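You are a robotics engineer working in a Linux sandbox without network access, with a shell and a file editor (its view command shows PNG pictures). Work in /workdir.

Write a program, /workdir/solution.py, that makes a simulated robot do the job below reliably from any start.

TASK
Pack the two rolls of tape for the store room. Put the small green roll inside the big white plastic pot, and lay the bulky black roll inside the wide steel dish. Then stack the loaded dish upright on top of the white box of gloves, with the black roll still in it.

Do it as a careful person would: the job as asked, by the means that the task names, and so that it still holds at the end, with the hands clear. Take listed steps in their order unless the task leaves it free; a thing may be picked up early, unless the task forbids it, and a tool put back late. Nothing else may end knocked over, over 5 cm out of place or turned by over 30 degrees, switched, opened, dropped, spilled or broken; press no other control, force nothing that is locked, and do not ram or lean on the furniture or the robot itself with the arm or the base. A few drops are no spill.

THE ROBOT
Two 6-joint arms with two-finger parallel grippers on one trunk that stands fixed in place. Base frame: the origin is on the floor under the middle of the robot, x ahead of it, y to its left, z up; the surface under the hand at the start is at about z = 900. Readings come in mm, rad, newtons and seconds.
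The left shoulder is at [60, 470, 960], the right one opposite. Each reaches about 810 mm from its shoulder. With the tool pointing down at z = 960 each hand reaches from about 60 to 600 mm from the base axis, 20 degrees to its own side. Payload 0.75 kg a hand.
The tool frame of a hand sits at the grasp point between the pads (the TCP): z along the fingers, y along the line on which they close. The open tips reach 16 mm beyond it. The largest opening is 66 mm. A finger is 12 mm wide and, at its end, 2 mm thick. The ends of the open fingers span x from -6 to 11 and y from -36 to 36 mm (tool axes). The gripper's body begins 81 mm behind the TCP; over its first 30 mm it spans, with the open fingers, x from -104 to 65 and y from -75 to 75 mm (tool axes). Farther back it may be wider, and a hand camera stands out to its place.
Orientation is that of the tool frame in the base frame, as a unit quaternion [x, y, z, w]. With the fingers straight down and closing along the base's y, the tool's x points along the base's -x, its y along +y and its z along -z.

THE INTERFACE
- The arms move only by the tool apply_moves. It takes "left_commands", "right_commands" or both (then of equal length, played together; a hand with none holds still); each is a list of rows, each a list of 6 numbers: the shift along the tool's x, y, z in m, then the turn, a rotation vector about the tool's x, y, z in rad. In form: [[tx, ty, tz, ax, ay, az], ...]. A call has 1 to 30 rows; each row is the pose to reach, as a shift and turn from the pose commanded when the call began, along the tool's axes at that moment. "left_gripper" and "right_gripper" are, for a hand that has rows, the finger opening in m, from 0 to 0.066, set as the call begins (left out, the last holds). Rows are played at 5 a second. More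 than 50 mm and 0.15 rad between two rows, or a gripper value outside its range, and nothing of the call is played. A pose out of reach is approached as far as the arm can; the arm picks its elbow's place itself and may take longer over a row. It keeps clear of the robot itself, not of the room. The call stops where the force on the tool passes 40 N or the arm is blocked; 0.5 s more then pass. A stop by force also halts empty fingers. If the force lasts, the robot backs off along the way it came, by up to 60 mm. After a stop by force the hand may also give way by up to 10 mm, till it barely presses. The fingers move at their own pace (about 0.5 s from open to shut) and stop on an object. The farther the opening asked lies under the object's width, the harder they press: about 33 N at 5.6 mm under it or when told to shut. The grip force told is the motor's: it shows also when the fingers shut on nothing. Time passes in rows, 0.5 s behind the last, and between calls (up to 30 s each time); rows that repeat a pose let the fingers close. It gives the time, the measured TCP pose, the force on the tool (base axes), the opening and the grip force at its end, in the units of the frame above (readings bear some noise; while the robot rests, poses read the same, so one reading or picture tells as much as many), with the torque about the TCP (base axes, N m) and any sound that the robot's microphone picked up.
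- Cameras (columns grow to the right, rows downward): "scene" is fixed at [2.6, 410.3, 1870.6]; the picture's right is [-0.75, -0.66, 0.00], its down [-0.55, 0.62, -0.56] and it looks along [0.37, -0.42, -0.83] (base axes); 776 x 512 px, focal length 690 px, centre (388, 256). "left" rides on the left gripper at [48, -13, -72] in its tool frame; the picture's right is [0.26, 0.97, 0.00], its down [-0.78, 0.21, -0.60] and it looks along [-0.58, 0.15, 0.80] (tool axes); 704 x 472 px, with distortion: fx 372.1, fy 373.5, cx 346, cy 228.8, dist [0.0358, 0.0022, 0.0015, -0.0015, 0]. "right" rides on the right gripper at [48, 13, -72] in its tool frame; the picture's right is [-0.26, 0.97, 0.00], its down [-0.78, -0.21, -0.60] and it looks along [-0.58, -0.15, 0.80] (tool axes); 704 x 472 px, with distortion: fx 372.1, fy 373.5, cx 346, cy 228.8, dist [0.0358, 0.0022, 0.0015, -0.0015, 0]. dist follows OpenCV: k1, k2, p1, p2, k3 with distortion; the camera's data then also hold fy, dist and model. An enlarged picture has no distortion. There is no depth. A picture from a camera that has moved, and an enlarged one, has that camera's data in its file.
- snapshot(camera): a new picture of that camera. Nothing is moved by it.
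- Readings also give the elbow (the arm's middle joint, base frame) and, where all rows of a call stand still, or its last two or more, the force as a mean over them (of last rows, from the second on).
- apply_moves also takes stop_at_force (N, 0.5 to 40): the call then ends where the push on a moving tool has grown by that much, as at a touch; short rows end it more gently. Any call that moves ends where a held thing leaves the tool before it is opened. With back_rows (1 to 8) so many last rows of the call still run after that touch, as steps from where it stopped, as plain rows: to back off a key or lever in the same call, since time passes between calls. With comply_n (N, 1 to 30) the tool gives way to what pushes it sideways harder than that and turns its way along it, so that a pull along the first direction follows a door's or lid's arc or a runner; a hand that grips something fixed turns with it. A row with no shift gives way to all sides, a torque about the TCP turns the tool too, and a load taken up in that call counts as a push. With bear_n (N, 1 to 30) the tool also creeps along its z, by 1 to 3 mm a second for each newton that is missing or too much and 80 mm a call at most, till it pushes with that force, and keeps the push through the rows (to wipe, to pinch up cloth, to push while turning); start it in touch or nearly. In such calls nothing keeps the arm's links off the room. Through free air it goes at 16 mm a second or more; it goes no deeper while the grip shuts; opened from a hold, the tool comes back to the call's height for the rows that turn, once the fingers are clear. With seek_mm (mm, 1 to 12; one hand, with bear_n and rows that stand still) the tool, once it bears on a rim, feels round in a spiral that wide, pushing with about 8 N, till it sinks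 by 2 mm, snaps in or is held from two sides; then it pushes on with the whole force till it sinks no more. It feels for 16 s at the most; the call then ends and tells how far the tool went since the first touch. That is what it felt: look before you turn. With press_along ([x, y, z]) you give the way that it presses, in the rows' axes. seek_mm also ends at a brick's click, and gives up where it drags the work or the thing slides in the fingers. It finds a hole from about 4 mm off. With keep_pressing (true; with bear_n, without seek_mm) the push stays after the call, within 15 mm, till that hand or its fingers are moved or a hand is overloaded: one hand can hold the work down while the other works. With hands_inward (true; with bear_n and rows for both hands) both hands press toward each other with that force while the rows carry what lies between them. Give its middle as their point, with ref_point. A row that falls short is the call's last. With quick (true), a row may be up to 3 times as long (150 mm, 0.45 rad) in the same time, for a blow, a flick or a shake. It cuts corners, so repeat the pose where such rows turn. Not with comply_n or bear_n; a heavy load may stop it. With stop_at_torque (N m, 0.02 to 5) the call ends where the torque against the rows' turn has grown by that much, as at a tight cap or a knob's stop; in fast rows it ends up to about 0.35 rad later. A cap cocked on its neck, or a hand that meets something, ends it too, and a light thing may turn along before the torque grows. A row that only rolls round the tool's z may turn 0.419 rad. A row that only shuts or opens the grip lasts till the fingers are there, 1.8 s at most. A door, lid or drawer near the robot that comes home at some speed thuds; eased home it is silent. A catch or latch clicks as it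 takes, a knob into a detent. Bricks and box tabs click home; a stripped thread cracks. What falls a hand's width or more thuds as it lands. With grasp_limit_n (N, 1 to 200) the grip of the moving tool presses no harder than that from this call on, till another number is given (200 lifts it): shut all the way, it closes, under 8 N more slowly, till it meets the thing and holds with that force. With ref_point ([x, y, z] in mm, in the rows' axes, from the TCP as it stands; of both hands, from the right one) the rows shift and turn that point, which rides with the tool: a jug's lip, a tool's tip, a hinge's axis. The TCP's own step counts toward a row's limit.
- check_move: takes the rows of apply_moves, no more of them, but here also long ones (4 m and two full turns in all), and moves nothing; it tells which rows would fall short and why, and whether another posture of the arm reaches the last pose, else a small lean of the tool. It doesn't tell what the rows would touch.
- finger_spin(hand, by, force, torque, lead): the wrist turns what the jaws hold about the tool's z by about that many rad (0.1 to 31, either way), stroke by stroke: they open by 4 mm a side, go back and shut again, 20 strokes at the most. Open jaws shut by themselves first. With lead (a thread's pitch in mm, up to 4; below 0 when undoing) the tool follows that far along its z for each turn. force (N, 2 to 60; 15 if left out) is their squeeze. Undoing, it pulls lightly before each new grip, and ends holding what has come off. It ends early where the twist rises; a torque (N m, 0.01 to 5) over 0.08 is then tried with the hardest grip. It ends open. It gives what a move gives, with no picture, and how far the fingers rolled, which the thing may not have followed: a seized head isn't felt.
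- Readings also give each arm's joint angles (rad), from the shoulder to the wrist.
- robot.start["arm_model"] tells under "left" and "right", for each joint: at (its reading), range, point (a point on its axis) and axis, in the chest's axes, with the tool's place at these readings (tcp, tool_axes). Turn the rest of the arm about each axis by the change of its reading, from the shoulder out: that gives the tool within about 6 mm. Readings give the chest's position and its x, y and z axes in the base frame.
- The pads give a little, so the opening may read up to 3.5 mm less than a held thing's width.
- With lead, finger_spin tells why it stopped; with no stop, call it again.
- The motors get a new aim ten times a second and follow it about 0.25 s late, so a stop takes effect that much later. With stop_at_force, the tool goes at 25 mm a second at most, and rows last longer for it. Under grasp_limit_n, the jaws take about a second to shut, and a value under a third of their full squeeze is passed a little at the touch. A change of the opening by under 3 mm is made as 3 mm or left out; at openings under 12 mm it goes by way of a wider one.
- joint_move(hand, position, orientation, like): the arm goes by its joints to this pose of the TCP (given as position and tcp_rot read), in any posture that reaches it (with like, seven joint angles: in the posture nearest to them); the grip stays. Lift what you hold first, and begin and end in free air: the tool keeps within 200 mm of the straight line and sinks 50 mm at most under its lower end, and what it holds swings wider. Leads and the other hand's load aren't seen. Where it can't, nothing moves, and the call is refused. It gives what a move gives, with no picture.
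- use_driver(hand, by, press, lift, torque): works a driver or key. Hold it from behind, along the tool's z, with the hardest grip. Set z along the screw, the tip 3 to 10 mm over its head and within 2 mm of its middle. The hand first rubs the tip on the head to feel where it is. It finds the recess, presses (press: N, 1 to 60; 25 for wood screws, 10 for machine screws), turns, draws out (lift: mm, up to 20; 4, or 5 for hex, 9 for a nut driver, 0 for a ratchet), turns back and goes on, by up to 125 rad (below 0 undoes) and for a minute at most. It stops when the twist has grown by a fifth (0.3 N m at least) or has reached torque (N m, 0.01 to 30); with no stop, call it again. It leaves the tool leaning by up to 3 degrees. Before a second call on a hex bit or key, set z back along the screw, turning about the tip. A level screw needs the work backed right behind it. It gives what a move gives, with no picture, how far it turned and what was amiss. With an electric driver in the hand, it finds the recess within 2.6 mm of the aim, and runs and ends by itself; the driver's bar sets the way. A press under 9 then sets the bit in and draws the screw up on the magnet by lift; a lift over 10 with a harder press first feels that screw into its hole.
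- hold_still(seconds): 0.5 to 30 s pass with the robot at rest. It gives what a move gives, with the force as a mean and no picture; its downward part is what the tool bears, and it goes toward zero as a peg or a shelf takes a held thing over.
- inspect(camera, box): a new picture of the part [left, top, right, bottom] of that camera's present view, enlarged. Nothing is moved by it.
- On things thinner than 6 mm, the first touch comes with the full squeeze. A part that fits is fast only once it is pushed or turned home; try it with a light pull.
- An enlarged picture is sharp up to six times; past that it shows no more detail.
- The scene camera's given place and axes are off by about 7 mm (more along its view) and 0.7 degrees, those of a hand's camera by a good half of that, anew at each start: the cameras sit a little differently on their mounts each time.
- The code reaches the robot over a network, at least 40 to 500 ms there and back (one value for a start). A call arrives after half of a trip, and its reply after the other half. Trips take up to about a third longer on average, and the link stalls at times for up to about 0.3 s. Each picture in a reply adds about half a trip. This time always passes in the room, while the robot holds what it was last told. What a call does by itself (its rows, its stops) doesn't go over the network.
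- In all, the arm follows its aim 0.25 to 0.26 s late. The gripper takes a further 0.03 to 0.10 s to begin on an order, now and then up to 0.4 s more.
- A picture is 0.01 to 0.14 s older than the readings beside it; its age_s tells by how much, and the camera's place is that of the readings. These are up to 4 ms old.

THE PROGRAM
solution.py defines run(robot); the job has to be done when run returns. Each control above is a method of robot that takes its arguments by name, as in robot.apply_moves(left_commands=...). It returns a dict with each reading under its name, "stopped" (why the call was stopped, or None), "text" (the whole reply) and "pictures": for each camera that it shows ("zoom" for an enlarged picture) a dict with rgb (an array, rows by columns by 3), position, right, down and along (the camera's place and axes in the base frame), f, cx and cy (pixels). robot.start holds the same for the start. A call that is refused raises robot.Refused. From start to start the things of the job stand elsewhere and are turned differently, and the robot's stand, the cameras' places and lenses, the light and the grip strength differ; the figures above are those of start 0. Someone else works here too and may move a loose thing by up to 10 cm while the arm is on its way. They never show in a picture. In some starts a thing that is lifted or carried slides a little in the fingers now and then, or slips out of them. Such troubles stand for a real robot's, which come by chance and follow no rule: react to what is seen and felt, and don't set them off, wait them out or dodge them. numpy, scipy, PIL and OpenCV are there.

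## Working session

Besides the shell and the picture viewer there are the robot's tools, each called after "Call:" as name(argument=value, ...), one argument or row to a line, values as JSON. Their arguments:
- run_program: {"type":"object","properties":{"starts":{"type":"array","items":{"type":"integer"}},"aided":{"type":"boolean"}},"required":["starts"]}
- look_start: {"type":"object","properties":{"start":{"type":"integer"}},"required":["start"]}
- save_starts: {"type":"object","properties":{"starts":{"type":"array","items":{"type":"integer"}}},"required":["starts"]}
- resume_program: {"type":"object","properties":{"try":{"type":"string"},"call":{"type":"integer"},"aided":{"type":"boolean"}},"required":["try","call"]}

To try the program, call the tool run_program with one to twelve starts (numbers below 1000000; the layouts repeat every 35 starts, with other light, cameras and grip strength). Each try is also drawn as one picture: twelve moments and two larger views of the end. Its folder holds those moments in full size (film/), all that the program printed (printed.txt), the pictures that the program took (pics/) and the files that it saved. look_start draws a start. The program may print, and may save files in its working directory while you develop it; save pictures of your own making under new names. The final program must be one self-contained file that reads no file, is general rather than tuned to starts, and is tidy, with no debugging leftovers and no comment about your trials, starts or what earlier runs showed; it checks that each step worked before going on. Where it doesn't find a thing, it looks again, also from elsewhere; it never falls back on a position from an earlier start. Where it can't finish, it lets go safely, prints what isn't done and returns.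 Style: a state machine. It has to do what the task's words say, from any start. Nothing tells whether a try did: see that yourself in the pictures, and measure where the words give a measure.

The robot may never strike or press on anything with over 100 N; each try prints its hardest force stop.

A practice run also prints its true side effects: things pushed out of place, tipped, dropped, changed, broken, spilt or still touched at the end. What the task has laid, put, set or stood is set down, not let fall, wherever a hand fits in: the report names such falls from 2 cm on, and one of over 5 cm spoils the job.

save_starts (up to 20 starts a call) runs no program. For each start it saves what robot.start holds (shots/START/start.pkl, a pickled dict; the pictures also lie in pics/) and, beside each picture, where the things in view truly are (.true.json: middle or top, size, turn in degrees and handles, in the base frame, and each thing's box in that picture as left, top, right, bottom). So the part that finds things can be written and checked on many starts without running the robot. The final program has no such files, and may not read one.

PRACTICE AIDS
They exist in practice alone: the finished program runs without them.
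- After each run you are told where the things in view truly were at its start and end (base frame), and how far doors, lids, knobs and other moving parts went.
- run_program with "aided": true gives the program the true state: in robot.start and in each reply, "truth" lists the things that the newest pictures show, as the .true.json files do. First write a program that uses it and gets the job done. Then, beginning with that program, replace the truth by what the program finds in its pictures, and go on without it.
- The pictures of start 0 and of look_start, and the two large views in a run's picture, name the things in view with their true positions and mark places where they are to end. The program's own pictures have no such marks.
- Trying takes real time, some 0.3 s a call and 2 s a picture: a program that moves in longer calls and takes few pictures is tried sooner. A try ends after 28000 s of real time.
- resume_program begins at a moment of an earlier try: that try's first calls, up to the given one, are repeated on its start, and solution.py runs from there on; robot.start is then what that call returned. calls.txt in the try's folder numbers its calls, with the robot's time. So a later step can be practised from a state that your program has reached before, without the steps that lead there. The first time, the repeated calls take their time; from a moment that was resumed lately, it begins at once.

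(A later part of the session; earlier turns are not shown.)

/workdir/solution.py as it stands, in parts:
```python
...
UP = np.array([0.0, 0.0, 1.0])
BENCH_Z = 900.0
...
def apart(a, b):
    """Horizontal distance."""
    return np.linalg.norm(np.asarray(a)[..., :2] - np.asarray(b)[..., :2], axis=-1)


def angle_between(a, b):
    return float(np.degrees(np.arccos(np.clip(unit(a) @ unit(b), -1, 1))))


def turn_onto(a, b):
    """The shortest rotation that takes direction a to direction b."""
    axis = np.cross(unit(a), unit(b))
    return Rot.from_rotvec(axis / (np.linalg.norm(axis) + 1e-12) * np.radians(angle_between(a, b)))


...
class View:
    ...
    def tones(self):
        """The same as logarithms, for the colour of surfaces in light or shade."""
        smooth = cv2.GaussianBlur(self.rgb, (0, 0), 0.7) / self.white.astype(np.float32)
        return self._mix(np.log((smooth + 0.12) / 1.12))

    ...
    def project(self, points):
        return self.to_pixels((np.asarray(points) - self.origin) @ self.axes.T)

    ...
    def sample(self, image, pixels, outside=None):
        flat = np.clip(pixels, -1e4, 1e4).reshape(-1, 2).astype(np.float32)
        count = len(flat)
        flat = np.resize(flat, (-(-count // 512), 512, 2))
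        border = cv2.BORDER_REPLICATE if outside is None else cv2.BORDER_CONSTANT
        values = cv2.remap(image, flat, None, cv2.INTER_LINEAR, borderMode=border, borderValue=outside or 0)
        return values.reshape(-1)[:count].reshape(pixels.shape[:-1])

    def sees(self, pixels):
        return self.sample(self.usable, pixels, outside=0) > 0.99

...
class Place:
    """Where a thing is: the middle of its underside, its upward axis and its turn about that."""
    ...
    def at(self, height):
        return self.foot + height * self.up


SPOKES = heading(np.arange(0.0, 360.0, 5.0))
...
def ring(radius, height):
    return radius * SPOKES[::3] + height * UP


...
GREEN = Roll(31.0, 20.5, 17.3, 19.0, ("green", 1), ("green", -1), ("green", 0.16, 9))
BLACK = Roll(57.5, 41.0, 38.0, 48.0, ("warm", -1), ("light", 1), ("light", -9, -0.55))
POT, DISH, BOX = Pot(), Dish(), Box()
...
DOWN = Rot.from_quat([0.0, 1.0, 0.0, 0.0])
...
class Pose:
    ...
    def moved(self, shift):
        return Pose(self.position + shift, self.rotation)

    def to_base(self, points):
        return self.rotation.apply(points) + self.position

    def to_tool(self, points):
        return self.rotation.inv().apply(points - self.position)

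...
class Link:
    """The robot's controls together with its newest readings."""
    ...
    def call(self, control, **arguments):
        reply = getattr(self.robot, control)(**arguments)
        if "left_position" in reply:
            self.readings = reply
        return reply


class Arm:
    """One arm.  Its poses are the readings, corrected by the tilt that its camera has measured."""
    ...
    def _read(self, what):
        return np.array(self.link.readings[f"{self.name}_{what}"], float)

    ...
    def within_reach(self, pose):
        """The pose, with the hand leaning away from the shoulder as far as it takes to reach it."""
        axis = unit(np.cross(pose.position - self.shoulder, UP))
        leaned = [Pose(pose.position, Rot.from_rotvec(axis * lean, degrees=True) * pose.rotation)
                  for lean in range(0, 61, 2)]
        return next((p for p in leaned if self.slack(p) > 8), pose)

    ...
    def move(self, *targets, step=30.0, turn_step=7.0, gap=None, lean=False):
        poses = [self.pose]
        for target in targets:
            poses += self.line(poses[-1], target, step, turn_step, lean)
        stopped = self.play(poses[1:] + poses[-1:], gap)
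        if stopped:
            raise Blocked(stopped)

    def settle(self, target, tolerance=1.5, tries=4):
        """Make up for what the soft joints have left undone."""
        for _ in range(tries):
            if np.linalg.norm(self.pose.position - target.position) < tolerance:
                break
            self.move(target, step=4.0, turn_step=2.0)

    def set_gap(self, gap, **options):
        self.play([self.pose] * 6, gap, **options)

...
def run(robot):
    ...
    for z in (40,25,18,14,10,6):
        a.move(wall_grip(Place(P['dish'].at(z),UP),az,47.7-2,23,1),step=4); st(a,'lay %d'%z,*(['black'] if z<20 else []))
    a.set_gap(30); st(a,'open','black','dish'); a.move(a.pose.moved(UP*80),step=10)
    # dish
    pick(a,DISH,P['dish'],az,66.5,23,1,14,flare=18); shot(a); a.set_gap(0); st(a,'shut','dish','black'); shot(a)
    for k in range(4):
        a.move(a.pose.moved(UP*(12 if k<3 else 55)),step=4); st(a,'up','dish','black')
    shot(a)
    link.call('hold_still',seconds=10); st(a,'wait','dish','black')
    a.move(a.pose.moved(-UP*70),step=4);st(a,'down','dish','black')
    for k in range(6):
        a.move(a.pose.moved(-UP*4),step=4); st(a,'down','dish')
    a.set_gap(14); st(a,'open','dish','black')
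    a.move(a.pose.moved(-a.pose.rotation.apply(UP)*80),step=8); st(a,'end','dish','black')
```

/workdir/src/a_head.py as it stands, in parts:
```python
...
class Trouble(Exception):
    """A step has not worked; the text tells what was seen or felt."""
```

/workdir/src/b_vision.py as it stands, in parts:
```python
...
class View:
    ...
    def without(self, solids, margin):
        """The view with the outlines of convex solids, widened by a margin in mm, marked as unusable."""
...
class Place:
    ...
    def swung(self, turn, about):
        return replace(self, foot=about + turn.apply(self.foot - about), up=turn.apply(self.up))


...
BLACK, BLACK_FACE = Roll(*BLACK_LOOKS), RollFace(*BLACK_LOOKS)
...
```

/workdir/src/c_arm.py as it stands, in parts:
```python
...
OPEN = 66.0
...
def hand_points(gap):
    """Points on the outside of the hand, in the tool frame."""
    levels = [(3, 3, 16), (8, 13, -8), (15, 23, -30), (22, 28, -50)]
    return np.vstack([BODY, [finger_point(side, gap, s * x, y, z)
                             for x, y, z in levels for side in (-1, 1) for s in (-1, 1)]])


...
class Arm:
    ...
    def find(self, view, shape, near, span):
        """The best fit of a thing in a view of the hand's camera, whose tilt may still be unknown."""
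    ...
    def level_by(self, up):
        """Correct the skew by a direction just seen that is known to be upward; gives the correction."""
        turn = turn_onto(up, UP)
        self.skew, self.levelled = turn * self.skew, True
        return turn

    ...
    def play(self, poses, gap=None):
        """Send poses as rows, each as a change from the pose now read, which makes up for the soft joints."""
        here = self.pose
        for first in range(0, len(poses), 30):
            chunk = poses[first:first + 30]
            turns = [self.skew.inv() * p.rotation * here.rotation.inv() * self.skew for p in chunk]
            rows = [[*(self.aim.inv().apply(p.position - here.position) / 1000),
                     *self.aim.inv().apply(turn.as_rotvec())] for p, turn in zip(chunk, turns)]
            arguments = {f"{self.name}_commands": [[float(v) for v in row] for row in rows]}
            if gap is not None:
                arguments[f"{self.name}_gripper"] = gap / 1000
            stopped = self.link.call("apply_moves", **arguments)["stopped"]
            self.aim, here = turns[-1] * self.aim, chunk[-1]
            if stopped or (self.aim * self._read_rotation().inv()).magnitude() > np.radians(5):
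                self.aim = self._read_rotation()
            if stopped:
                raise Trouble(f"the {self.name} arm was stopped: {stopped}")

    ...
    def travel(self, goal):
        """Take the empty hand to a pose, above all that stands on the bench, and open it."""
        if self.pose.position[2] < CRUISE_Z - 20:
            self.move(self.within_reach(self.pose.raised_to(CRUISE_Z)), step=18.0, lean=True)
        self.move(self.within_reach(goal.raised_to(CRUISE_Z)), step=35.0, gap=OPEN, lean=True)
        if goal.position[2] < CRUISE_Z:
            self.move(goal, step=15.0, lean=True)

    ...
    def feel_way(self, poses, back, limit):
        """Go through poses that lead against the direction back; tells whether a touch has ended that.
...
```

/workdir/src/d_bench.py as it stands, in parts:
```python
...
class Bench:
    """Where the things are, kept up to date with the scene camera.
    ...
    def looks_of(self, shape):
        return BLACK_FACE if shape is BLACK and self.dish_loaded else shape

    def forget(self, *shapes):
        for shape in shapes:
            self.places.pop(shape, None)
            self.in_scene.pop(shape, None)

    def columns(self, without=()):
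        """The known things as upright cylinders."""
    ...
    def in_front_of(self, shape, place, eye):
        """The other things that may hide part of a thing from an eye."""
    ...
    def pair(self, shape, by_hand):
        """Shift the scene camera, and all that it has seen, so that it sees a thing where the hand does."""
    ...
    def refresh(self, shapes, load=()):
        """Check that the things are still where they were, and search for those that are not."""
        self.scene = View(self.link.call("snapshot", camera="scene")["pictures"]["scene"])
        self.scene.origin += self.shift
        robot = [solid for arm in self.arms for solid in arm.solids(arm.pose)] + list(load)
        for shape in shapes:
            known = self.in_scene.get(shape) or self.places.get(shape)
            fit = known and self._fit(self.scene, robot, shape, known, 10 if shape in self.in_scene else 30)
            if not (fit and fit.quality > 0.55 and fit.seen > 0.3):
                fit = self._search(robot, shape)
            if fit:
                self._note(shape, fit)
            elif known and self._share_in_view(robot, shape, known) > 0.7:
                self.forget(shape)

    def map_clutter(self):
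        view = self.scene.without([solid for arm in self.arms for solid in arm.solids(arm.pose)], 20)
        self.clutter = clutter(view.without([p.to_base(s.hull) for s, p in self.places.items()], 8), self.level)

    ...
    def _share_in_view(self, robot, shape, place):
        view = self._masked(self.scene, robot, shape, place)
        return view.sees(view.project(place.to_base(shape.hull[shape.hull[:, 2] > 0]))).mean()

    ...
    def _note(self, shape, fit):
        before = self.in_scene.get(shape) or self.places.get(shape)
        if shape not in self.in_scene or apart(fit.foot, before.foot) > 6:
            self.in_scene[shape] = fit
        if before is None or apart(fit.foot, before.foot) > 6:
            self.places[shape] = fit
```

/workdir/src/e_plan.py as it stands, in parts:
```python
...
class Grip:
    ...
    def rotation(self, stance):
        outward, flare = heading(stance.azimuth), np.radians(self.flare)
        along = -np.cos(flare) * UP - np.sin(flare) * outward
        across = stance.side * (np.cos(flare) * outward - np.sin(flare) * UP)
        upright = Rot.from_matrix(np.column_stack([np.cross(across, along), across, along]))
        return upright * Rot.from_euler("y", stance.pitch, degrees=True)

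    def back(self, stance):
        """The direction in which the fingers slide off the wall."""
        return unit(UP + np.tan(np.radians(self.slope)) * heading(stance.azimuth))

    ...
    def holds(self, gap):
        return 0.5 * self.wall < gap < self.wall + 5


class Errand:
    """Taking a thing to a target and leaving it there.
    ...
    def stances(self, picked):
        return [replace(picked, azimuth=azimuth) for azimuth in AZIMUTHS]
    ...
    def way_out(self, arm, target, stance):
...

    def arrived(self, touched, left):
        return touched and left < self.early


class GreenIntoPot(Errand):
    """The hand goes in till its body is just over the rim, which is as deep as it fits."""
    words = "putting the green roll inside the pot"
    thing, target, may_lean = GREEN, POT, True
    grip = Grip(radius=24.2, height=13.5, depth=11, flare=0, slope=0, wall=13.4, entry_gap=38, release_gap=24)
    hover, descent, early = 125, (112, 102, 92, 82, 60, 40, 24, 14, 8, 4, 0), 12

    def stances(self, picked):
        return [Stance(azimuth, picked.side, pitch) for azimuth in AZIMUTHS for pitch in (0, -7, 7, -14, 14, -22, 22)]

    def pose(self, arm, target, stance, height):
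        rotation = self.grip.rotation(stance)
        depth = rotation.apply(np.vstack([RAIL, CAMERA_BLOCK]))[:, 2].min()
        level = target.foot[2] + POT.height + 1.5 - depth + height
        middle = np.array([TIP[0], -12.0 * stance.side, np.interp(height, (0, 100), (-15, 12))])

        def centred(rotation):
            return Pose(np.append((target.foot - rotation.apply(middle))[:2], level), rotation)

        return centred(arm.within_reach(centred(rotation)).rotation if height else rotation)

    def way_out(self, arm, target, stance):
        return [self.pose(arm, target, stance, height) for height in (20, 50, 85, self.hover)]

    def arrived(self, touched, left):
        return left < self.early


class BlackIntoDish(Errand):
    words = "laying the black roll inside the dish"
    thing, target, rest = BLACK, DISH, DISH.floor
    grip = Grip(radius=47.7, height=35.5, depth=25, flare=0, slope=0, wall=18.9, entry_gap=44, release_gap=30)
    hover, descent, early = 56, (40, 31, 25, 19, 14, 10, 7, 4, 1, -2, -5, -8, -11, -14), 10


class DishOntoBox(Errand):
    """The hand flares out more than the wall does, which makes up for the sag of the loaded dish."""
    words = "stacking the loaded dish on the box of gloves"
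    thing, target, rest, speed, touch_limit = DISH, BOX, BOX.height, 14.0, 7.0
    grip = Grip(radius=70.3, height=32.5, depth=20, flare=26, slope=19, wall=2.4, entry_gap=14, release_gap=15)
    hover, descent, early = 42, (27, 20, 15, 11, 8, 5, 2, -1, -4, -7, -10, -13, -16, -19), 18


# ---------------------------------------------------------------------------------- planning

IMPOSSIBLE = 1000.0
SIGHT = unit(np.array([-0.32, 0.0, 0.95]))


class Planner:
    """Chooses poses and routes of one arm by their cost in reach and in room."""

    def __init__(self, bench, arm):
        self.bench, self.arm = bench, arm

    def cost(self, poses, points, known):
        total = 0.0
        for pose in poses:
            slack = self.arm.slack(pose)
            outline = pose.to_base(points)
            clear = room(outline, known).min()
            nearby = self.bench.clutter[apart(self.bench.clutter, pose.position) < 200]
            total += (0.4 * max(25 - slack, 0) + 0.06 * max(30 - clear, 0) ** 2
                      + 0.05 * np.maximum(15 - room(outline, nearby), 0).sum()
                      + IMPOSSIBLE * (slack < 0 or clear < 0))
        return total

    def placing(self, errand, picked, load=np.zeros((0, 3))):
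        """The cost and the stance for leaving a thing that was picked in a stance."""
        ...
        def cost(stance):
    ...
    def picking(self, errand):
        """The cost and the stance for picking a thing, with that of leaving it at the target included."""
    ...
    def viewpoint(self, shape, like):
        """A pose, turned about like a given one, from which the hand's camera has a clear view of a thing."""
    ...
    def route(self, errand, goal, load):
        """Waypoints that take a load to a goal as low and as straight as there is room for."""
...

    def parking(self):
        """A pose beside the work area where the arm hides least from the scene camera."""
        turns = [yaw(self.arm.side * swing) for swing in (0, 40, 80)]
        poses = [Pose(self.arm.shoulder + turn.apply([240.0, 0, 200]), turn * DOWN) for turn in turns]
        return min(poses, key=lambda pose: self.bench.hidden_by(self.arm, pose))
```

```bash
cd /workdir; sed -i 's/+ 0.05 \* np.maximum(15 - room(outline, nearby), 0).sum()/+ 0.15 * np.maximum(20 - room(outline, nearby), 0).sum()/' src/e_plan.py
python - <<'E'
s=open('src/d_bench.py').read()
s=s.replace('''        """Check that the things are still where they were, and search for those that are not."""''','''        """Check that things are still in their places and search for those that are not; gives those seen."""''')
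s=s.replace('''+ list(load)
        for shape in shapes:''','''+ list(load)
        seen = []
        for shape in shapes:''')
s=s.replace('''                self._note(shape, fit)
            elif known and self._share_in_view(robot, shape, known) > 0.7:
                self.forget(shape)
''','''                self._note(shape, fit)
                seen.append(shape)
            elif known and self._share_in_view(robot, shape, known) > 0.7:
                self.forget(shape)
        return seen
''')
open('src/d_bench.py','w').write(s)
E
cat > src/f_job.py <<'E'


# ----------------------------------------------------------------------------- state machine

class State(Enum):
    SURVEY = auto()
    SEARCH = auto()
    PREVIEW = auto()
    PICK = auto()
    CARRY = auto()
    SET_DOWN = auto()
    CHECK = auto()
    RECOVER = auto()
    PUT_BACK = auto()
    END = auto()


LOOKOUTS = [(x, y) for y in (260, 60, 430) for x in (340, 480)]
TRIES_FOR_AN_ERRAND = 7


class Job:
    """Works through the errands in their order.  Each state's method returns the next state."""

    def __init__(self, robot):
        self.link = Link(robot)
        self.arms = [Arm(self.link, name) for name in ("left", "right")]
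        self.bench = Bench(self.link, self.arms)
        self.errands = [GreenIntoPot(), BlackIntoDish(), DishOntoBox()]
        self.done = set()
        self.setbacks = {errand: 0 for errand in self.errands}
        self.errand, self.arm = self.errands[0], self.arms[0]
        self.stance = self.load = self.origin = None

    def run(self):
        state = State.SURVEY
        while state is not State.END:
            try:
                state = getattr(self, state.name.lower())()
            except Trouble as trouble:
                print(f"While {self.errand.words}: {trouble}.")
                self.setbacks[self.errand] += 1
                state = State.RECOVER if self.setbacks[self.errand] < 2 * TRIES_FOR_AN_ERRAND else State.END
        missing = [errand.words for errand in self.errands if errand not in self.done]
        print("Not done: " + "; ".join(missing) + "." if missing else "All done.")

    @property
    def planner(self):
        return Planner(self.bench, self.arm)

    # The states.

    def survey(self):
        """Clear the scene camera's view, see where everything is, and take up the first errand left."""
        green, black, dish = self.errands
        self.park()
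        self.bench.refresh(self.loose_things())
        self.bench.map_clutter()
        if not self.bench.dish_loaded:
            self.done -= {black, dish}
        left = [e for e in self.errands if e not in self.done and self.setbacks[e] < TRIES_FOR_AN_ERRAND]
        if not left or (left[0] is dish and black not in self.done):
            return State.END
        self.errand = left[0]
        if not {self.errand.thing, self.errand.target} <= set(self.bench.places):
            return State.SEARCH
        self.arm = min(self.arms, key=lambda arm: Planner(self.bench, arm).picking(self.errand)[0])
        return State.PREVIEW

    def search(self):
        """Look with the hands for what the scene camera has not found."""
        errand, places = self.errand, self.bench.places
        arms = sorted(self.arms, key=lambda arm: apart(arm.shoulder, places[errand.target].foot)
                      if errand.target in places else 0)
        for self.arm in arms:
            for x, y in LOOKOUTS:
                self.arm.travel(self.arm.within_reach(Pose(np.array([x, y * self.arm.side, CRUISE_Z + 110]), DOWN)))
                view = self.arm.view()
                for shape in {errand.thing, errand.target} - set(places):
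                    self.discover(view, shape)
                if {errand.thing, errand.target} <= set(places):
                    return State.SURVEY
            self.park()
        raise Trouble("a thing is nowhere to be seen")

    def preview(self):
        """Measure the target with the empty hand, and bring the scene camera into line with that hand."""
        errand = self.errand
        _, picked = self.planner.picking(errand)
        _, stance = self.planner.placing(errand, picked)
        self.arm.travel(self.planner.viewpoint(errand.target, errand.grip.rotation(stance)))
        place = self.sight(errand.target, 50)
        self.bench.refresh([errand.target])
        self.bench.pair(errand.target, place)
        return State.CHECK if errand.seems_done(self.bench) else State.PICK

    def pick(self):
        """Look from afar and from close by, pinch the thing's wall, and lift it a little."""
        arm, errand, grip = self.arm, self.errand, self.errand.grip
        _, self.stance = self.planner.picking(errand)
        arm.travel(self.planner.viewpoint(errand.thing, grip.rotation(self.stance)))
        self.bench.refresh(self.loose_things())
        self.require(errand.thing, errand.target)
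        place = self.sight(errand.thing, 50)
        cost, self.stance = self.planner.picking(errand)
        if cost > IMPOSSIBLE:
            raise Trouble(f"the {errand.thing.name} is out of reach")
        arm.travel(grip.pose(place, self.stance, grip.depth + 30))
        place = self.sight(errand.thing, 14)

        entry, pinch = (grip.pose(place, self.stance, off) for off in (grip.depth + 14, 0))
        arm.move(entry, step=6.0, gap=grip.entry_gap)
        arm.settle(entry)
        way_in = [grip.pose(place, self.stance, off) for off in (grip.depth + 3, grip.depth - 6, 0)]
        if arm.feel_way(way_in, grip.back(self.stance), 10.0) and arm.pose.position[2] > pinch.position[2] + 4:
            raise Trouble(f"a finger has met the top of the {errand.thing.name}")
        arm.settle(pinch)
        arm.set_gap(0.0)
        if not grip.holds(arm.gap):
            raise Trouble(f"the fingers have not closed on the wall of the {errand.thing.name}")

        self.origin, self.load = place, pinch.to_tool(place.to_base(errand.thing.hull))
        self.bench.forget(*errand.carried)
        arm.move(pinch.moved(38 * UP), step=6.0, lean=errand.may_lean)
        self.require_hold()
        return State.CARRY

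    def carry(self):
        """Bring the load over the target, and make sure that the target is still there."""
        arm, errand, bench = self.arm, self.errand, self.bench
        bench.refresh(self.loose_things(), [arm.pose.to_base(self.load)])
        self.require(errand.target)
        aim = bench.places[errand.target]
        cost, self.stance = self.planner.placing(errand, self.stance, self.load)
        if cost > IMPOSSIBLE:
            raise Trouble(f"the {errand.target.name} is out of reach")
        self.convey(errand.pose(arm, aim, self.stance, errand.hover))
        self.confirm_target()
        if apart(aim.foot, bench.places[errand.target].foot) > 15:
            self.setbacks[errand] += 1
            return State.CARRY if self.setbacks[errand] < TRIES_FOR_AN_ERRAND else State.RECOVER
        return State.SET_DOWN

    def set_down(self):
        """Lower the load till it is borne, let go, and draw the fingers out."""
        arm, errand, target = self.arm, self.errand, self.bench.places[self.errand.target]
        over, final = (errand.pose(arm, target, self.stance, height) for height in (errand.hover, 0))
        arm.settle(over)
        descent = [errand.pose(arm, target, self.stance, height) for height in errand.descent]
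        touched = arm.feel_way(descent, UP, errand.touch_limit)
        self.require_hold()
        if not errand.arrived(touched, arm.pose.position[2] - final.position[2]):
            arm.move(over, step=8.0, lean=errand.may_lean)
            raise Trouble(f"the {errand.thing.name} has not come to rest at the height expected")
        self.let_go(errand.way_out(arm, target, self.stance))
        errand.expect(self.bench)
        return State.CHECK

    def check(self):
        """See with the hand's camera that the thing lies where it belongs."""
        errand = self.errand
        self.arm.travel(self.planner.viewpoint(errand.to_check, self.arm.pose.rotation))
        self.sight(errand.to_check, 25)
        if errand.is_done(self.bench, self.arm):
            self.done.add(errand)
            return State.SURVEY
        if errand.seems_done(self.bench) and errand.thing is not GREEN:
            self.setbacks[errand] += 1
            return State.PICK if self.setbacks[errand] < TRIES_FOR_AN_ERRAND else State.SURVEY
        raise Trouble(f"the {errand.thing.name} is not where it belongs")

    def recover(self):
        """After a trouble, set down what the hand still holds, or free the empty hand, and begin anew."""
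        arm, grip = self.arm, self.errand.grip
        self.link.call("hold_still", seconds=1.5)
        if self.load is not None and grip.holds(arm.gap):
            return State.PUT_BACK
        self.load = None
        if arm.pose.position[2] < CRUISE_Z - 20:
            arm.set_gap(max(arm.gap, grip.release_gap))
            arm.move(arm.pose.moved(40 * grip.back(self.stance)), step=8.0, lean=True)
        return State.SURVEY

    def put_back(self):
        """Return the load to a free spot at or near the place where it was picked."""
        arm, errand, grip = self.arm, self.errand, self.errand.grip
        spot, self.stance = self.planner.free_spot(errand, self.origin, self.stance, self.load)
        self.convey(grip.pose(spot.moved(45 * UP), self.stance))
        arm.feel_way([grip.pose(spot.moved(h * UP), self.stance) for h in range(30, -19, -4)], UP, errand.touch_limit)
        self.let_go([arm.pose.moved(grip.back(self.stance) * (grip.depth + 30))])
        return State.SURVEY

    # Their helpers.

    def loose_things(self):
        """What the scene camera can be expected to see."""
        hidden = list(self.errand.carried) if self.load is not None else []
        hidden += [GREEN] if self.errands[0] in self.done else []
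        return [shape for shape in (BLACK, DISH, BOX, POT, GREEN) if shape not in hidden]

    def park(self):
        for arm in self.arms:
            pose = Planner(self.bench, arm).parking()
            if np.linalg.norm(arm.pose.position - pose.position) > 30:
                arm.travel(pose)

    def require(self, *shapes):
        for shape in shapes:
            if shape not in self.bench.places:
                raise Trouble(f"the {shape.name} is no longer where it was")

    def require_hold(self):
        if not self.errand.grip.holds(self.arm.gap):
            raise Trouble(f"the {self.errand.thing.name} has slipped from the fingers")

    def convey(self, goal):
        waypoints = self.planner.route(self.errand, goal, self.load)
        self.arm.move(*waypoints, step=self.errand.speed, turn_step=5.0, lean=self.errand.may_lean)
        self.require_hold()

    def let_go(self, way_out):
        self.arm.set_gap(self.errand.grip.release_gap)
        self.load = None
        self.arm.move(*way_out, step=8.0)

    def spot(self, view, shape, near, span):
        view = view.without(self.bench.in_front_of(shape, near, view.origin), 2)
        place = self.arm.find(view, self.bench.looks_of(shape), near, span)
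        return place if place and place.quality > 0.5 and place.seen > 0.25 else None

    def sight(self, shape, span):
        """Measure a thing with the empty hand's camera; a loaded dish is found by way of its roll."""
        arm, places = self.arm, self.bench.places
        view = arm.view()
        shapes = [BLACK, DISH] if shape is DISH and self.bench.dish_loaded else [shape]
        near = places[shapes[0]]
        for shape in shapes:
            place = self.spot(view, shape, near, span)
            if place is None:
                raise Trouble(f"the {arm.name} hand does not see the {shape.name} where it was")
            places[shape] = place
            near, span = replace(place, foot=place.at(-DISH.floor)), 12
        if place.tilt < (4.5 if arm.levelled else 9.0):
            turn = arm.level_by(place.up)
            places.update({shape: places[shape].swung(turn, arm.pose.position) for shape in shapes})
        return places[shape]

    def discover(self, view, shape):
        for candidate in survey(view, shape, self.bench.level):
            place = self.spot(view, shape, candidate, 30)
            if place and place.quality > 0.65 and place.seen > 0.5:
                turn = turn_onto(place.up, UP) if place.tilt < 9 else Rot.identity()
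                self.bench.places[shape] = place.swung(turn, self.arm.pose.position)
                return

    def confirm_target(self):
        """With the load over the target, find the target once more, past the load or with the scene camera."""
        arm, bench, shape = self.arm, self.bench, self.errand.target
        load, aim = [arm.pose.to_base(self.load)], bench.places[shape]
        if shape is not BOX:
            fit = locate(arm.view().without(load, 3), shape, aim, 24, 2.0, 0.7)
            if fit and fit.quality > 0.55 and fit.seen > 0.12:
                bench.places[shape] = aim.moved((fit.foot - aim.foot) * (1, 1, 0))
                return
        if not bench.refresh([shape], load) and shape is not BOX:
            raise Trouble(f"the {shape.name} is not seen under the hand")
        self.require(shape)


def run(robot):
    Job(robot).run()
E
python - <<'E'
s=open('/workdir/src/e_plan.py').read()
s=s.replace('''    thing, target, may_lean = GREEN, POT, True
''','''    thing, target, carried, to_check, may_lean = GREEN, POT, (GREEN,), POT, True
''')
s=s.replace('''    def arrived(self, touched, left):
        return left < self.early

''','''    def arrived(self, touched, left):
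        return left < self.early

    def expect(self, bench):
        """Note where the thing should be after it was let go."""

    def seems_done(self, bench):
        return False

    def is_done(self, bench, arm):
        pot = bench.places[POT]
        over = pot.at(POT.height + 60) - arm.pose.rotation.apply([28.0, 0, 0]) * (1, 1, 0)
        arm.travel(arm.within_reach(Pose(over, turn_onto(arm.pose.rotation.apply(UP), -UP) * arm.pose.rotation)))
        view = arm.view()
        pixels = view.project(pot.to_base(np.vstack([ring(r, POT.floor + GREEN.height) for r in range(10, 50, 5)])))
        return ((view.sample(view.tones["green"], pixels) > 0.12) & view.sees(pixels)).mean() > 0.08

''')
s=s.replace('''    thing, target, rest = BLACK, DISH, DISH.floor
''','''    thing, target, carried, to_check, rest = BLACK, DISH, (BLACK,), DISH, DISH.floor
''')
s=s.replace('''-2, -5, -8, -11, -14), 10
''','''-2, -5, -8, -11, -14), 10

    def expect(self, bench):
        bench.places[BLACK] = bench.places[DISH].moved(DISH.floor * UP)

    def seems_done(self, bench):
        return bench.dish_loaded

    def is_done(self, bench, arm):
        if not bench.dish_loaded:
            return False
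        roll, dish = bench.places[BLACK], bench.places[DISH]
        return angle_between(roll.up, dish.up) < 7 and np.linalg.norm(roll.foot - dish.at(DISH.floor)) < 11
''')
s=s.replace('''    thing, target, rest, speed, touch_limit = DISH, BOX, BOX.height, 14.0, 7.0
''','''    thing, target, carried, to_check, rest = DISH, BOX, (DISH, BLACK), DISH, BOX.height
    speed, touch_limit = 14.0, 7.0
''')
s=s.replace('''-13, -16, -19), 18
''','''-13, -16, -19), 18

    def expect(self, bench):
        bench.places[DISH] = Place(bench.places[BOX].at(BOX.height), UP)
        bench.places[BLACK] = bench.places[DISH].moved(DISH.floor * UP)

    def _offset(self, bench):
        box = bench.places[BOX]
        return np.abs(box.rotation.inv().apply(bench.places[DISH].foot - box.at(BOX.height)))

    def seems_done(self, bench):
        return (self._offset(bench) < (BOX.length / 2, BOX.width / 2, 25)).all()

    def is_done(self, bench, arm):
        return bench.dish_loaded and bench.places[DISH].tilt < 6 and (self._offset(bench) < (40, 22, 15)).all()
''')
s=s.replace('''    def parking(self):''','''    def free_spot(self, errand, origin, picked, load):
        """A place at or near the origin where a load can be set down, and the stance for that."""
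        points, known = np.vstack([hand_points(errand.grip.release_gap), load]), self.bench.columns()
        known = known[known[:, 3] > origin.foot[2] + 12]
        options = []
        for shift in [np.zeros(3)] + [r * s for r in (40, 80) for s in SPOKES[::9] if origin.foot[2] < BENCH_Z + 30]:
            spot = Place(origin.foot + shift, UP)
            for stance in Errand.stances(errand, picked)[::2]:
                poses = [errand.grip.pose(spot.moved(height * UP), stance) for height in (0, 45)]
                ahead_of_edge = 2 * max(min(origin.foot[0], 320) - spot.foot[0], 0)
                options.append((self.cost(poses, points, known) + 0.5 * np.linalg.norm(shift) + ahead_of_edge, spot, stance))
        return min(options, key=lambda option: option[0])[1:]

    def parking(self):''')
open('/workdir/src/e_plan.py','w').write(s)
E
cat > dev/trace.py <<'E'


# ---- development tracing
import time as _time
np.set_printoptions(suppress=True,precision=1,linewidth=200)
_NAMES={'green roll':'insulating tape','pot':'waste water pot','black roll':'duct tape','dish':'steel parts dish','box of gloves':'box of nitrile gloves'}
_S={'n':0,'truth':{}}
def _fmt(p): return 'None' if not p else '%s tilt%.1f q%.2f s%.2f'%(p.foot,p.tilt,p.quality,p.seen)
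def _wrap(cls,name,before=None,after=None):
    f=getattr(cls,name)
    def g(self,*a,**k):
        if before: before(self,*a,**k)
        r=f(self,*a,**k)
        if after: after(self,r,*a,**k)
        return r
    setattr(cls,name,g)
def _call(self,r,control,**k):
    _S['n']+=1
    for t in r.get('truth',[]) or []: _S['truth'][t['name']]=t
    if r.get('stopped'): print('   STOP',r['stopped'])
    for l in r['text'].splitlines():
        if 'sound' in l.lower() or 'thud' in l.lower(): print('   SOUND',l[:150])
_wrap(Link,'call',after=_call)
def _tr(shape):
    t=_S['truth'].get(_NAMES[shape.name])
    return '' if not t else ' TRUE %s z%s t%s'%(t['centre'][:2],t['foot_top_z'][0],t['tilt'])
for _st in State:
    if _st is not State.END:
        _wrap(Job,_st.name.lower(),before=lambda s,_st=_st:print('[%d] t%.0f %s %s %s'%(_S['n'],s.link.readings['t'],_st.name,s.errand.thing.name,s.arm.name),s.stance if _st.name in('CARRY','SET_DOWN') else ''))
_wrap(Arm,'find',after=lambda s,r,v,sh,near,span:print('   [%d] hand'%_S['n'],sh.name,_fmt(r),'near',near.foot,_tr(sh)))
_wrap(Bench,'_note',before=lambda s,sh,f:print('   scene',sh.name,_fmt(f),_tr(sh)) if (sh not in s.in_scene or apart(f.foot,s.in_scene[sh].foot)>6) else None)
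_wrap(Bench,'_search',after=lambda s,r,robot,sh:print('   [%d] search'%_S['n'],sh.name,'none') if r is None else None)
_wrap(Bench,'pair',after=lambda s,r,sh,p:print('   shift',s.shift))
_ofit=Bench._fit
def _fit(self,view,robot,shape,near,span):
    r=_ofit(self,view,robot,shape,near,span)
    if view is not self.scene and (not r or r.quality<.72): print('   [%d] zoom'%_S['n'],shape.name,_fmt(r))
    return r
Bench._fit=_fit
_oloc=locate
def locate(view,shape,near,span,*a):
    r=_oloc(view,shape,near,span,*a)
    if span==24: print('   [%d] confirm'%_S['n'],shape.name,_fmt(r),'aim',near.foot)
    return r
_ofeel=Arm.feel_way
def _feel(self,poses,back,limit):
    log=[];mv=self.move
    def m(p,**k):
        mv(p,**k);log.append('%.0f:%.1f/%.0f'%(p.position[2],(self.pose.position-p.position)@back,self._read('ft_force')@back))
    self.move=m
    try: r=_ofeel(self,poses,back,limit)
    finally: del self.move
    print('   feel',r,' '.join(log),'xy',(self.pose.position-poses[len(log)-1].position)[:2]);return r
Arm.feel_way=_feel
_wrap(Arm,'set_gap',after=lambda s,r,g:print('   gap %.1f grip %.0f'%(s.gap,s._read('grip_force')),s.pose.position))
def _hold(self):
    if 'truth' in self.link.robot.start: self.link.call('snapshot',camera='scene')
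    print('   hold gap %.1f'%self.arm.gap,self.arm.pose.position,_tr(self.errand.thing),_tr(self.errand.target))
_wrap(Job,'require_hold',before=_hold)
E
cat > dev/build.sh <<'E'
#!/bin/bash
cd /workdir; cat src/[a-f]_*.py > solution.py; [ "$1" = clean ] || cat dev/trace.py >> solution.py; python -c "import ast;ast.parse(open('solution.py').read())"; wc -l solution.py
E
chmod +x dev/build.sh; dev/build.sh; export OMP_NUM_THREADS=1; python dev/p1.py 0 1 10 20 31 & python dev/p1.py 19 30 6 8 9; wait
```

```text
1589 solution.py
19 l   0 p  0/  0 k33 c 10 s122/ 26 vs41 route z1085 k31 c47 s26 | r   0 p  0/  0 k98 c 88 s137/ 41 vs58 route z1009 k28 c103 s41 | r   0 p  0/  0 k99 c232 s 81/ 36 vs27 route z1045 k41 c179 s36 3s
 0 l   9 p 24/  0 k30 c  9 s 48/ 64 vs36 route z1085 k20 c30 s16 | r   1 p  0/  0 k89 c 84 s116/ 30 vs52 route z1009 k27 c97 s30 | l   0 p  0/  0 k42 c223 s 72/ 53 vs32 route z1045 k22 c119 s37 3s
30 l   0 p  0/  0 k53 c485 s149/ 77 vs15 route z1085 k31 c383 s77 | r   9 p 12/ 12 k57 c 11 s 53/ 18 vs49 route z1008 k25 c52 s18 | l   0 p  0/  0 k40 c282 s115/ 75 vs34 route z1045 k22 c193 s75 3s
 1 l  28 p-24/  0 k19 c 28 s 17/ 42 vs22 route z1085 k20 c35 s6 | r   1 p  0/  0 k99 c 97 s111/ 27 vs48 route z1009 k28 c76 s27 | l   1 p  0/  0 k48 c247 s 73/ 59 vs29 route z1045 k33 c150 s59 3s
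 6 l   4 p 12/  0 k58 c 31 s139/ 39 vs42 route z1085 k25 c34 s39 | r   1 p  0/  0 k61 c 81 s132/ 35 vs63 route z1009 k28 c94 s35 | l   0 p  0/  0 k30 c304 s 99/ 50 vs29 route z1045 k32 c141 s26 3s
10 l  51 p-12/  0 k24 c  3 s 14/ 31 vs44 route z1085 k25 c28 s13 | r   0 p  0/  0 k94 c 64 s138/ 36 vs27 route z1009 k28 c94 s36 | l   0 p  0/  0 k33 c289 s 54/ 37 vs35 route z1045 k27 c162 s18 4s
 8 l   8 p-24/  0 k43 c 14 s 55/ 80 vs16 route z1085 k20 c46 s13 | r  13 p-36/-36 k99 c 85 s141/ 31 vs21 route z1010 k26 c90 s31 | l  13 p-36/-36 k99 c347 s 47/ 26 vs33 route z1046 k36 c224 s26 3s
20 l   8 p 12/  0 k27 c 18 s 51/ 80 vs28 route z1085 k25 c23 s13 | r   0 p  0/  0 k82 c106 s135/ 42 vs48 route z1009 k28 c83 s42 | l   0 p  0/  0 k42 c312 s103/ 68 vs25 route z1045 k40 c181 s66 3s
 9 l  48 p-36/  0 k19 c 30 s 41/ 42 vs15 route z1085 k15 c40 s14 | r   0 p  0/  0 k99 c 71 s135/ 28 vs45 route z1009 k28 c89 s28 | r  16 p 36/ 36 k99 c195 s 54/ 17 vs26 route z1043 k39 c175 s17 3s
31 l   0 p  0/  0 k38 c 49 s132/ 87 vs22 route z1085 k31 c67 s68 | r   5 p-12/-12 k99 c  8 s146/ 26 vs30 route z1009 k26 c48 s26 | l   0 p  0/  0 k30 c335 s 95/ 73 vs24 route z1045 k34 c164 s73 3s
```

Call:
run_program(
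  starts=[2],
  aided=true,
)

```text
start 2: the program ran to its end; ended at 122 s after 89 calls; force stops 0; side effects: none; picture: runs/009_start2/film.png
truly, at the start (base frame, mm): insulating tape middle [435.0, 306.0, 909.0], turned 162.0 degrees; waste water pot middle [289.0, 227.0, 965.0], turned 8.0 degrees; duct tape middle [315.0, -313.0, 924.0], turned -7.0 degrees; parts dish top [311.0, -38.0, 914.0], turned -32.0 degrees; steel parts dish middle [311.0, -38.0, 921.0], turned -32.0 degrees; box of nitrile gloves middle [540.0, 70.0, 933.0], turned -90.0 degrees; coarse filter middle [565.0, -455.0, 950.0], turned -99.0 degrees; beaker middle [550.0, 400.0, 947.0], turned -90.0 degrees; absolute filter middle [545.0, -360.0, 950.0], turned -86.0 degrees; salt pot middle [570.0, 510.0, 930.0], turned -90.0 degrees; weighing dish middle [530.0, 615.0, 912.0], turned -90.0 degrees; clogged filter middle [570.0, -270.0, 950.0], turned -77.0 degrees; memory card middle [530.0, -180.0, 902.0], turned -78.0 degrees; flask of salt water middle [690.0, 390.0, 972.0], turned -90.0 degrees
truly, at the end (base frame, mm): insulating tape middle [294.0, 224.0, 913.0], turned 165.0 degrees; waste water pot middle [284.0, 230.0, 965.0], turned 11.0 degrees; duct tape middle [309.0, -402.0, 924.0], turned -5.0 degrees; parts dish top [311.0, -38.0, 914.0], turned -32.0 degrees; steel parts dish middle [311.0, -38.0, 921.0], turned -32.0 degrees; box of nitrile gloves middle [540.0, 70.0, 933.0], turned -90.0 degrees; absolute filter middle [545.0, -360.0, 950.0], turned -86.0 degrees; clogged filter middle [570.0, -270.0, 950.0], turned -77.0 degrees; memory card middle [530.0, -180.0, 902.0], turned -78.0 degrees; coarse filter middle [565.0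, -455.0, 950.0], turned -99.0 degrees; top drawer middle [477.0, -150.0, 777.0], slid to 0.0 (shut 0.0, open 475.0); memory card middle [620.0, -165.0, 902.0], turned -107.0 degrees; fan speed dial middle [698.0, -262.0, 962.0], turned to -120.0 degrees (shut -120.0, open 120.0); spare jar middle [430.0, 850.0, 939.0], turned -90.0 degrees; weighing dish middle [530.0, 615.0, 912.0], turned -90.0 degrees; rubber stamp middle [630.0, -40.0, 939.0], turned -90.0 degrees
truly, parts that move: cleaner spray trigger turns from 0 (shut) to 20 (open) degrees: -0 at the start, -0 to -0 on the way, -0 at the end; lab balance tare button slides from 0 (shut) to 2 (open) mm: -0 at the start, -0 to -0 on the way, -0 at the end; generator switch turns from -12 (shut) to 12 (open) degrees: -12 at the start, -12 to -12 on the way, -12 at the end; top drawer slides from 0 (shut) to 475 (open) mm: 0 at the start, 0 to 0 on the way, 0 at the end; fan speed dial turns from -120 (shut) to 120 (open) degrees: -120 at the start, -120 to -120 on the way, -120 at the end
ICK black roll right 
   [60] hand black roll [ 312.7 -315.3  912.6] tilt1.0 q0.96 s0.99 near [ 315.7 -319.1  910.5]  TRUE [315.0, -313.0] z900.0 t0
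   [63] hand black roll None near [ 314.3 -311.8  911.6]  TRUE [311.0, -363.0] z900.0 t0
While laying the black roll inside the dish: the right hand does not see the black roll where it was.
[63] t94 RECOVER black roll right 
While laying the black roll inside the dish: apply_moves was refused: 0.06609999999999999 is not a number from 0 to 0.066.
[64] t97 RECOVER black roll right 
While laying the black roll inside the dish: apply_moves was refused: 0.06609999999999999 is not a number from 0 to 0.066.
[65] t99 RECOVER black roll right 
While laying the black roll inside the dish: apply_moves was refused: 0.06609999999999999 is not a number from 0 to 0.066.
[66] t101 RECOVER black roll right 
While laying the black roll inside the dish: apply_moves was refused: 0.06609999999999999 is not a number from 0 to 0.066.
[67] t103 RECOVER black roll right 
While laying the black roll inside the dish: apply_moves was refused: 0.06609999999999999 is not a number from 0 to 0.066.
[68] t105 RECOVER black roll right 
While laying the black roll inside the dish: apply_moves was refused: 0.06609999999999999 is not a number from 0 to 0.066.
[69] t107 RECOVER black roll right 
While laying the black roll inside the dish: apply_moves was refused: 0.06609999999999999 is not a number from 0 to 0.066.
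[70] t109 RECOVER black roll right 
While laying the black roll inside the dish: apply_moves was refused: 0.06609999999999999 is not a number from 0 to 0.066.
[71] t112 RECOVER black roll right 
While laying the black roll inside the dish: apply_moves was refused: 0.06609999999999999 is not a number from 0 to 0.066.
[72] t114 RECOVER black roll right 
While laying the black roll inside the dish: apply_moves was refused: 0.06609999999999999 is not a number from 0 to 0.066.
[73] t116 RECOVER black roll right 
While laying the black roll inside the dish: apply_moves was refused: 0.06609999999999999 is not a number from 0 to 0.066.
[74] t118 RECOVER black roll right 
While laying the black roll inside the dish: apply_moves was refused: 0.06609999999999999 is not a number from 0 to 0.066.
[75] t120 RECOVER black roll right 
While laying the black roll inside the dish: apply_moves was refused: 0.06609999999999999 is not a number from 0 to 0.066.
Not done: laying the black roll inside the dish; stacking the loaded dish on the box of gloves.
```

```bash
cd /workdir; head -60 runs/009_start2/printed.txt | cut -c1-220; sed -n 56,70p runs/009_start2/calls.txt | cut -c1-150
```

```text
[0] t0 SURVEY green roll left 
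   scene black roll [ 305.9 -318.9  900. ] tilt0.0 q0.95 s1.00  TRUE [315.0, -313.0] z900.0 t0
   scene dish [301.4 -42.4 900. ] tilt0.0 q0.87 s1.00  TRUE [311.0, -38.0] z900.0 t0
   scene box of gloves [530.7  66.6 900. ] tilt0.0 q0.84 s1.00  TRUE [540.0, 70.0] z900.0 t0
   scene pot [277.8 222.6 900. ] tilt0.0 q0.82 s1.00  TRUE [289.0, 227.0] z900.0 t0
   scene green roll [425.  303.4 900. ] tilt0.0 q0.98 s1.00  TRUE [435.0, 306.0] z900.0 t0
[7] t2 PREVIEW green roll left 
   [9] hand pot [299.1 208.1 896.9] tilt2.3 q0.89 s1.00 near [277.8 222.6 900. ]  TRUE [289.0, 227.0] z900.0 t0
   shift [11.7 -7.6 -5.1]
[10] t15 PICK green roll left 
   [13] hand green roll [437.6 302.  899.5] tilt0.7 q0.97 s1.00 near [436.7 295.8 894.9]  TRUE [435.0, 306.0] z900.0 t0
   [16] hand green roll [434.8 302.  900.5] tilt0.4 q0.94 s0.95 near [435.5 302.5 899.3]  TRUE [435.0, 306.0] z900.0 t0
   feel False 939:7.0/5 930:0.3/6 925:-0.9/5 xy [-0.1  1.2]
   gap 12.6 grip 33 [415.4 317.9 923.5]
   hold gap 12.6 [412.1 317.9 947.1]  TRUE [431.0, 309.0] z922.0 t2  TRUE [289.0, 227.0] z900.0 t0
[27] t40 CARRY green roll left Stance(azimuth=150, side=1, pitch=0)
   hold gap 12.6 [ 285.7  219.9 1086.8]  TRUE [309.0, 215.0] z1062.0 t2  TRUE [289.0, 227.0] z900.0 t0
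   [31] confirm pot [281.7 219.4 896. ] tilt0.1 q0.89 s0.26 aim [289.4 214.9 894.9]
[31] t45 SET_DOWN green roll left Stance(azimuth=150, side=1, pitch=0)
   feel False 1067:2.7/5 1057:1.6/6 1047:3.5/6 1037:-0.3/3 1015:0.6/6 995:0.6/6 979:-2.5/5 969:1.6/7 963:1.5/5 959:-1.3/5 955:1.4/9 xy [-0.6  0.2]
   hold gap 12.6 [272.4 228.5 956.8]  TRUE [295.0, 223.0] z933.0 t1  TRUE [288.0, 226.0] z900.0 t0
   gap 23.4 grip 0 [272.3 228.2 956.8]
[46] t68 CHECK green roll left 
   [49] hand pot [271.  213.9 898.8] tilt2.3 q0.76 s1.00 near [281.7 219.4 894.9]  TRUE [284.0, 230.0] z900.0 t0
[51] t73 SURVEY green roll left 
[53] t76 PREVIEW black roll right 
   [55] hand dish [311.  -45.5 910.6] tilt0.9 q0.98 s0.90 near [313.1 -50.  894.9]  TRUE [311.0, -38.0] z900.0 t0
   shift [ 9.8 -0.2 10.5]
[57] t82 PICK black roll right 
   [60] hand black roll [ 312.7 -315.3  912.6] tilt1.0 q0.96 s0.99 near [ 315.7 -319.1  910.5]  TRUE [315.0, -313.0] z900.0 t0
   [63] hand black roll None near [ 314.3 -311.8  911.6]  TRUE [311.0, -363.0] z900.0 t0
While laying the black roll inside the dish: the right hand does not see the black roll where it was.
[63] t94 RECOVER black roll right 
While laying the black roll inside the dish: apply_moves was refused: 0.06609999999999999 is not a number from 0 to 0.066.
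[64] t97 RECOVER black roll right 
While laying the black roll inside the dish: apply_moves was refused: 0.06609999999999999 is not a number from 0 to 0.066.
[65] t99 RECOVER black roll right 
While laying the black roll inside the dish: apply_moves was refused: 0.06609999999999999 is not a number from 0 to 0.066.
[66] t101 RECOVER black roll right 
While laying the black roll inside the dish: apply_moves was refused: 0.06609999999999999 is not a number from 0 to 0.066.
[67] t103 RECOVER black roll right 
While laying the black roll inside the dish: apply_moves was refused: 0.06609999999999999 is not a number from 0 to 0.066.
[68] t105 RECOVER black roll right 
While laying the black roll inside the dish: apply_moves was refused: 0.06609999999999999 is not a number from 0 to 0.066.
[69] t107 RECOVER black roll right 
While laying the black roll inside the dish: apply_moves was refused: 0.06609999999999999 is not a number from 0 to 0.066.
[70] t109 RECOVER black roll right 
While laying the black roll inside the dish: apply_moves was refused: 0.06609999999999999 is not a number from 0 to 0.066.
[71] t112 RECOVER black roll right 
While laying the black roll inside the dish: apply_moves was refused: 0.06609999999999999 is not a number from 0 to 0.066.
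[72] t114 RECOVER black roll right 
While laying the black roll inside the dish: apply_moves was refused: 0.06609999999999999 is not a number from 0 to 0.066.
[73] t116 RECOVER black roll right 
While laying the black roll inside the dish: apply_moves was refused: 0.06609999999999999 is not a number from 0 to 0.066.
[74] t118 RECOVER black roll right 
While laying the black roll inside the dish: apply_moves was refused: 0.06609999999999999 is not a number from 0 to 0.066.
[75] t120 RECOVER black roll right 
While laying the black roll inside the dish: apply_moves was refused: 0.06609999999999999 is not a number from 0 to 0.066.
Not done: laying the black roll inside the dish; stacking the loaded dish on the box of gloves.
56 81.8 s snapshot
57 82.7 s inspect
58 85.3 s apply_moves
59 85.4 s snapshot
60 85.7 s snapshot
61 92.2 s apply_moves
62 94.4 s apply_moves
63 94.5 s snapshot
64 96.6 s hold_still
65 98.7 s hold_still
66 100.8 s hold_still
67 103.0 s hold_still
68 105.1 s hold_still
69 107.2 s hold_still
70 109.4 s hold_still
```

```bash
cd /workdir; python - <<'E'
s=open('src/c_arm.py').read()
s=s.replace('= gap / 1000','= min(gap, OPEN) / 1000')
open('src/c_arm.py','w').write(s)
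s=open('src/e_plan.py').read()
s=s.replace('-12.0 * stance.side','-9.0 * stance.side').replace('entry_gap=38, release_gap=24','entry_gap=38, release_gap=21')
open('src/e_plan.py','w').write(s)
s=open('src/f_job.py').read()
s=s.replace('''        arm.settle(entry)
''','''        arm.settle(entry)
        self.require_unmoved(errand.thing)
''')
a=s.index('        self.convey(errand.pose(arm, aim');b=s.index('    def set_down')
s=s[:a]+'''        self.convey(errand.pose(arm, aim, self.stance, errand.hover))
        return State.AIM

    def aim(self):
        """Make sure that the target is under the load, and line the load up with it."""
        arm, errand, places = self.arm, self.errand, self.bench.places
        for look in range(5):
            before = places[errand.target]
            self.confirm_target()
            moved = apart(before.foot, places[errand.target].foot)
            if moved > 20:
                self.setbacks[errand] += 1
                return State.CARRY if self.setbacks[errand] < TRIES_FOR_AN_ERRAND else State.RECOVER
            arm.settle(errand.pose(arm, places[errand.target], self.stance, errand.hover))
            if look and moved < 3:
                break
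        return State.SET_DOWN

'''+s[b:]
s=s.replace('''"""Bring the load over the target, and make sure that the target is still there."""''','''"""Bring the load over the target."""''')
s=s.replace('''        arm.settle(over)
        descent''','''        descent''')
s=s.replace('''    SET_DOWN = auto()''','''    AIM = auto()
    SET_DOWN = auto()''')
s=s.replace('''        aim = bench.places[errand.target]
        cost''','''        cost''').replace('self.convey(errand.pose(arm, aim, self.stance','self.convey(errand.pose(arm, bench.places[errand.target], self.stance')
s=s.replace('''    def convey(self''','''    def require_unmoved(self, shape):
        place, view = self.bench.places[shape], self.arm.view()
        view = view.without(self.bench.in_front_of(shape, place, view.origin), 2)
        fit = refine(view, BLACK_FACE if shape is BLACK else shape, place, 1.0, 0.5)
        if fit.seen > 0.15 and (fit.quality < 0.3 or apart(fit.foot, place.foot) > 4):
            raise Trouble(f"the {shape.name} has moved under the hand")

    def convey(self''')
open('src/f_job.py','w').write(s)
E
cat >> dev/trace.py <<'E'
_oref=refine
def refine(view,shape,start,h,t,*a):
    r=_oref(view,shape,start,h,t,*a)
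    if h==1.0 and t==0.5: print('   [%d] last'%_S['n'],shape.name,_fmt(r),'d',r.foot-start.foot)
    return r
_orun=run
def run(robot):
    import io,contextlib
    buf=io.StringIO()
    try:
        with contextlib.redirect_stdout(buf): _orun(robot)
    finally:
        open('trace.txt','w').write(buf.getvalue())
        print('\n'.join(l for l in buf.getvalue().splitlines() if l[:1] not in ' ['))
E
dev/build.sh
```

```text
1621 solution.py
```

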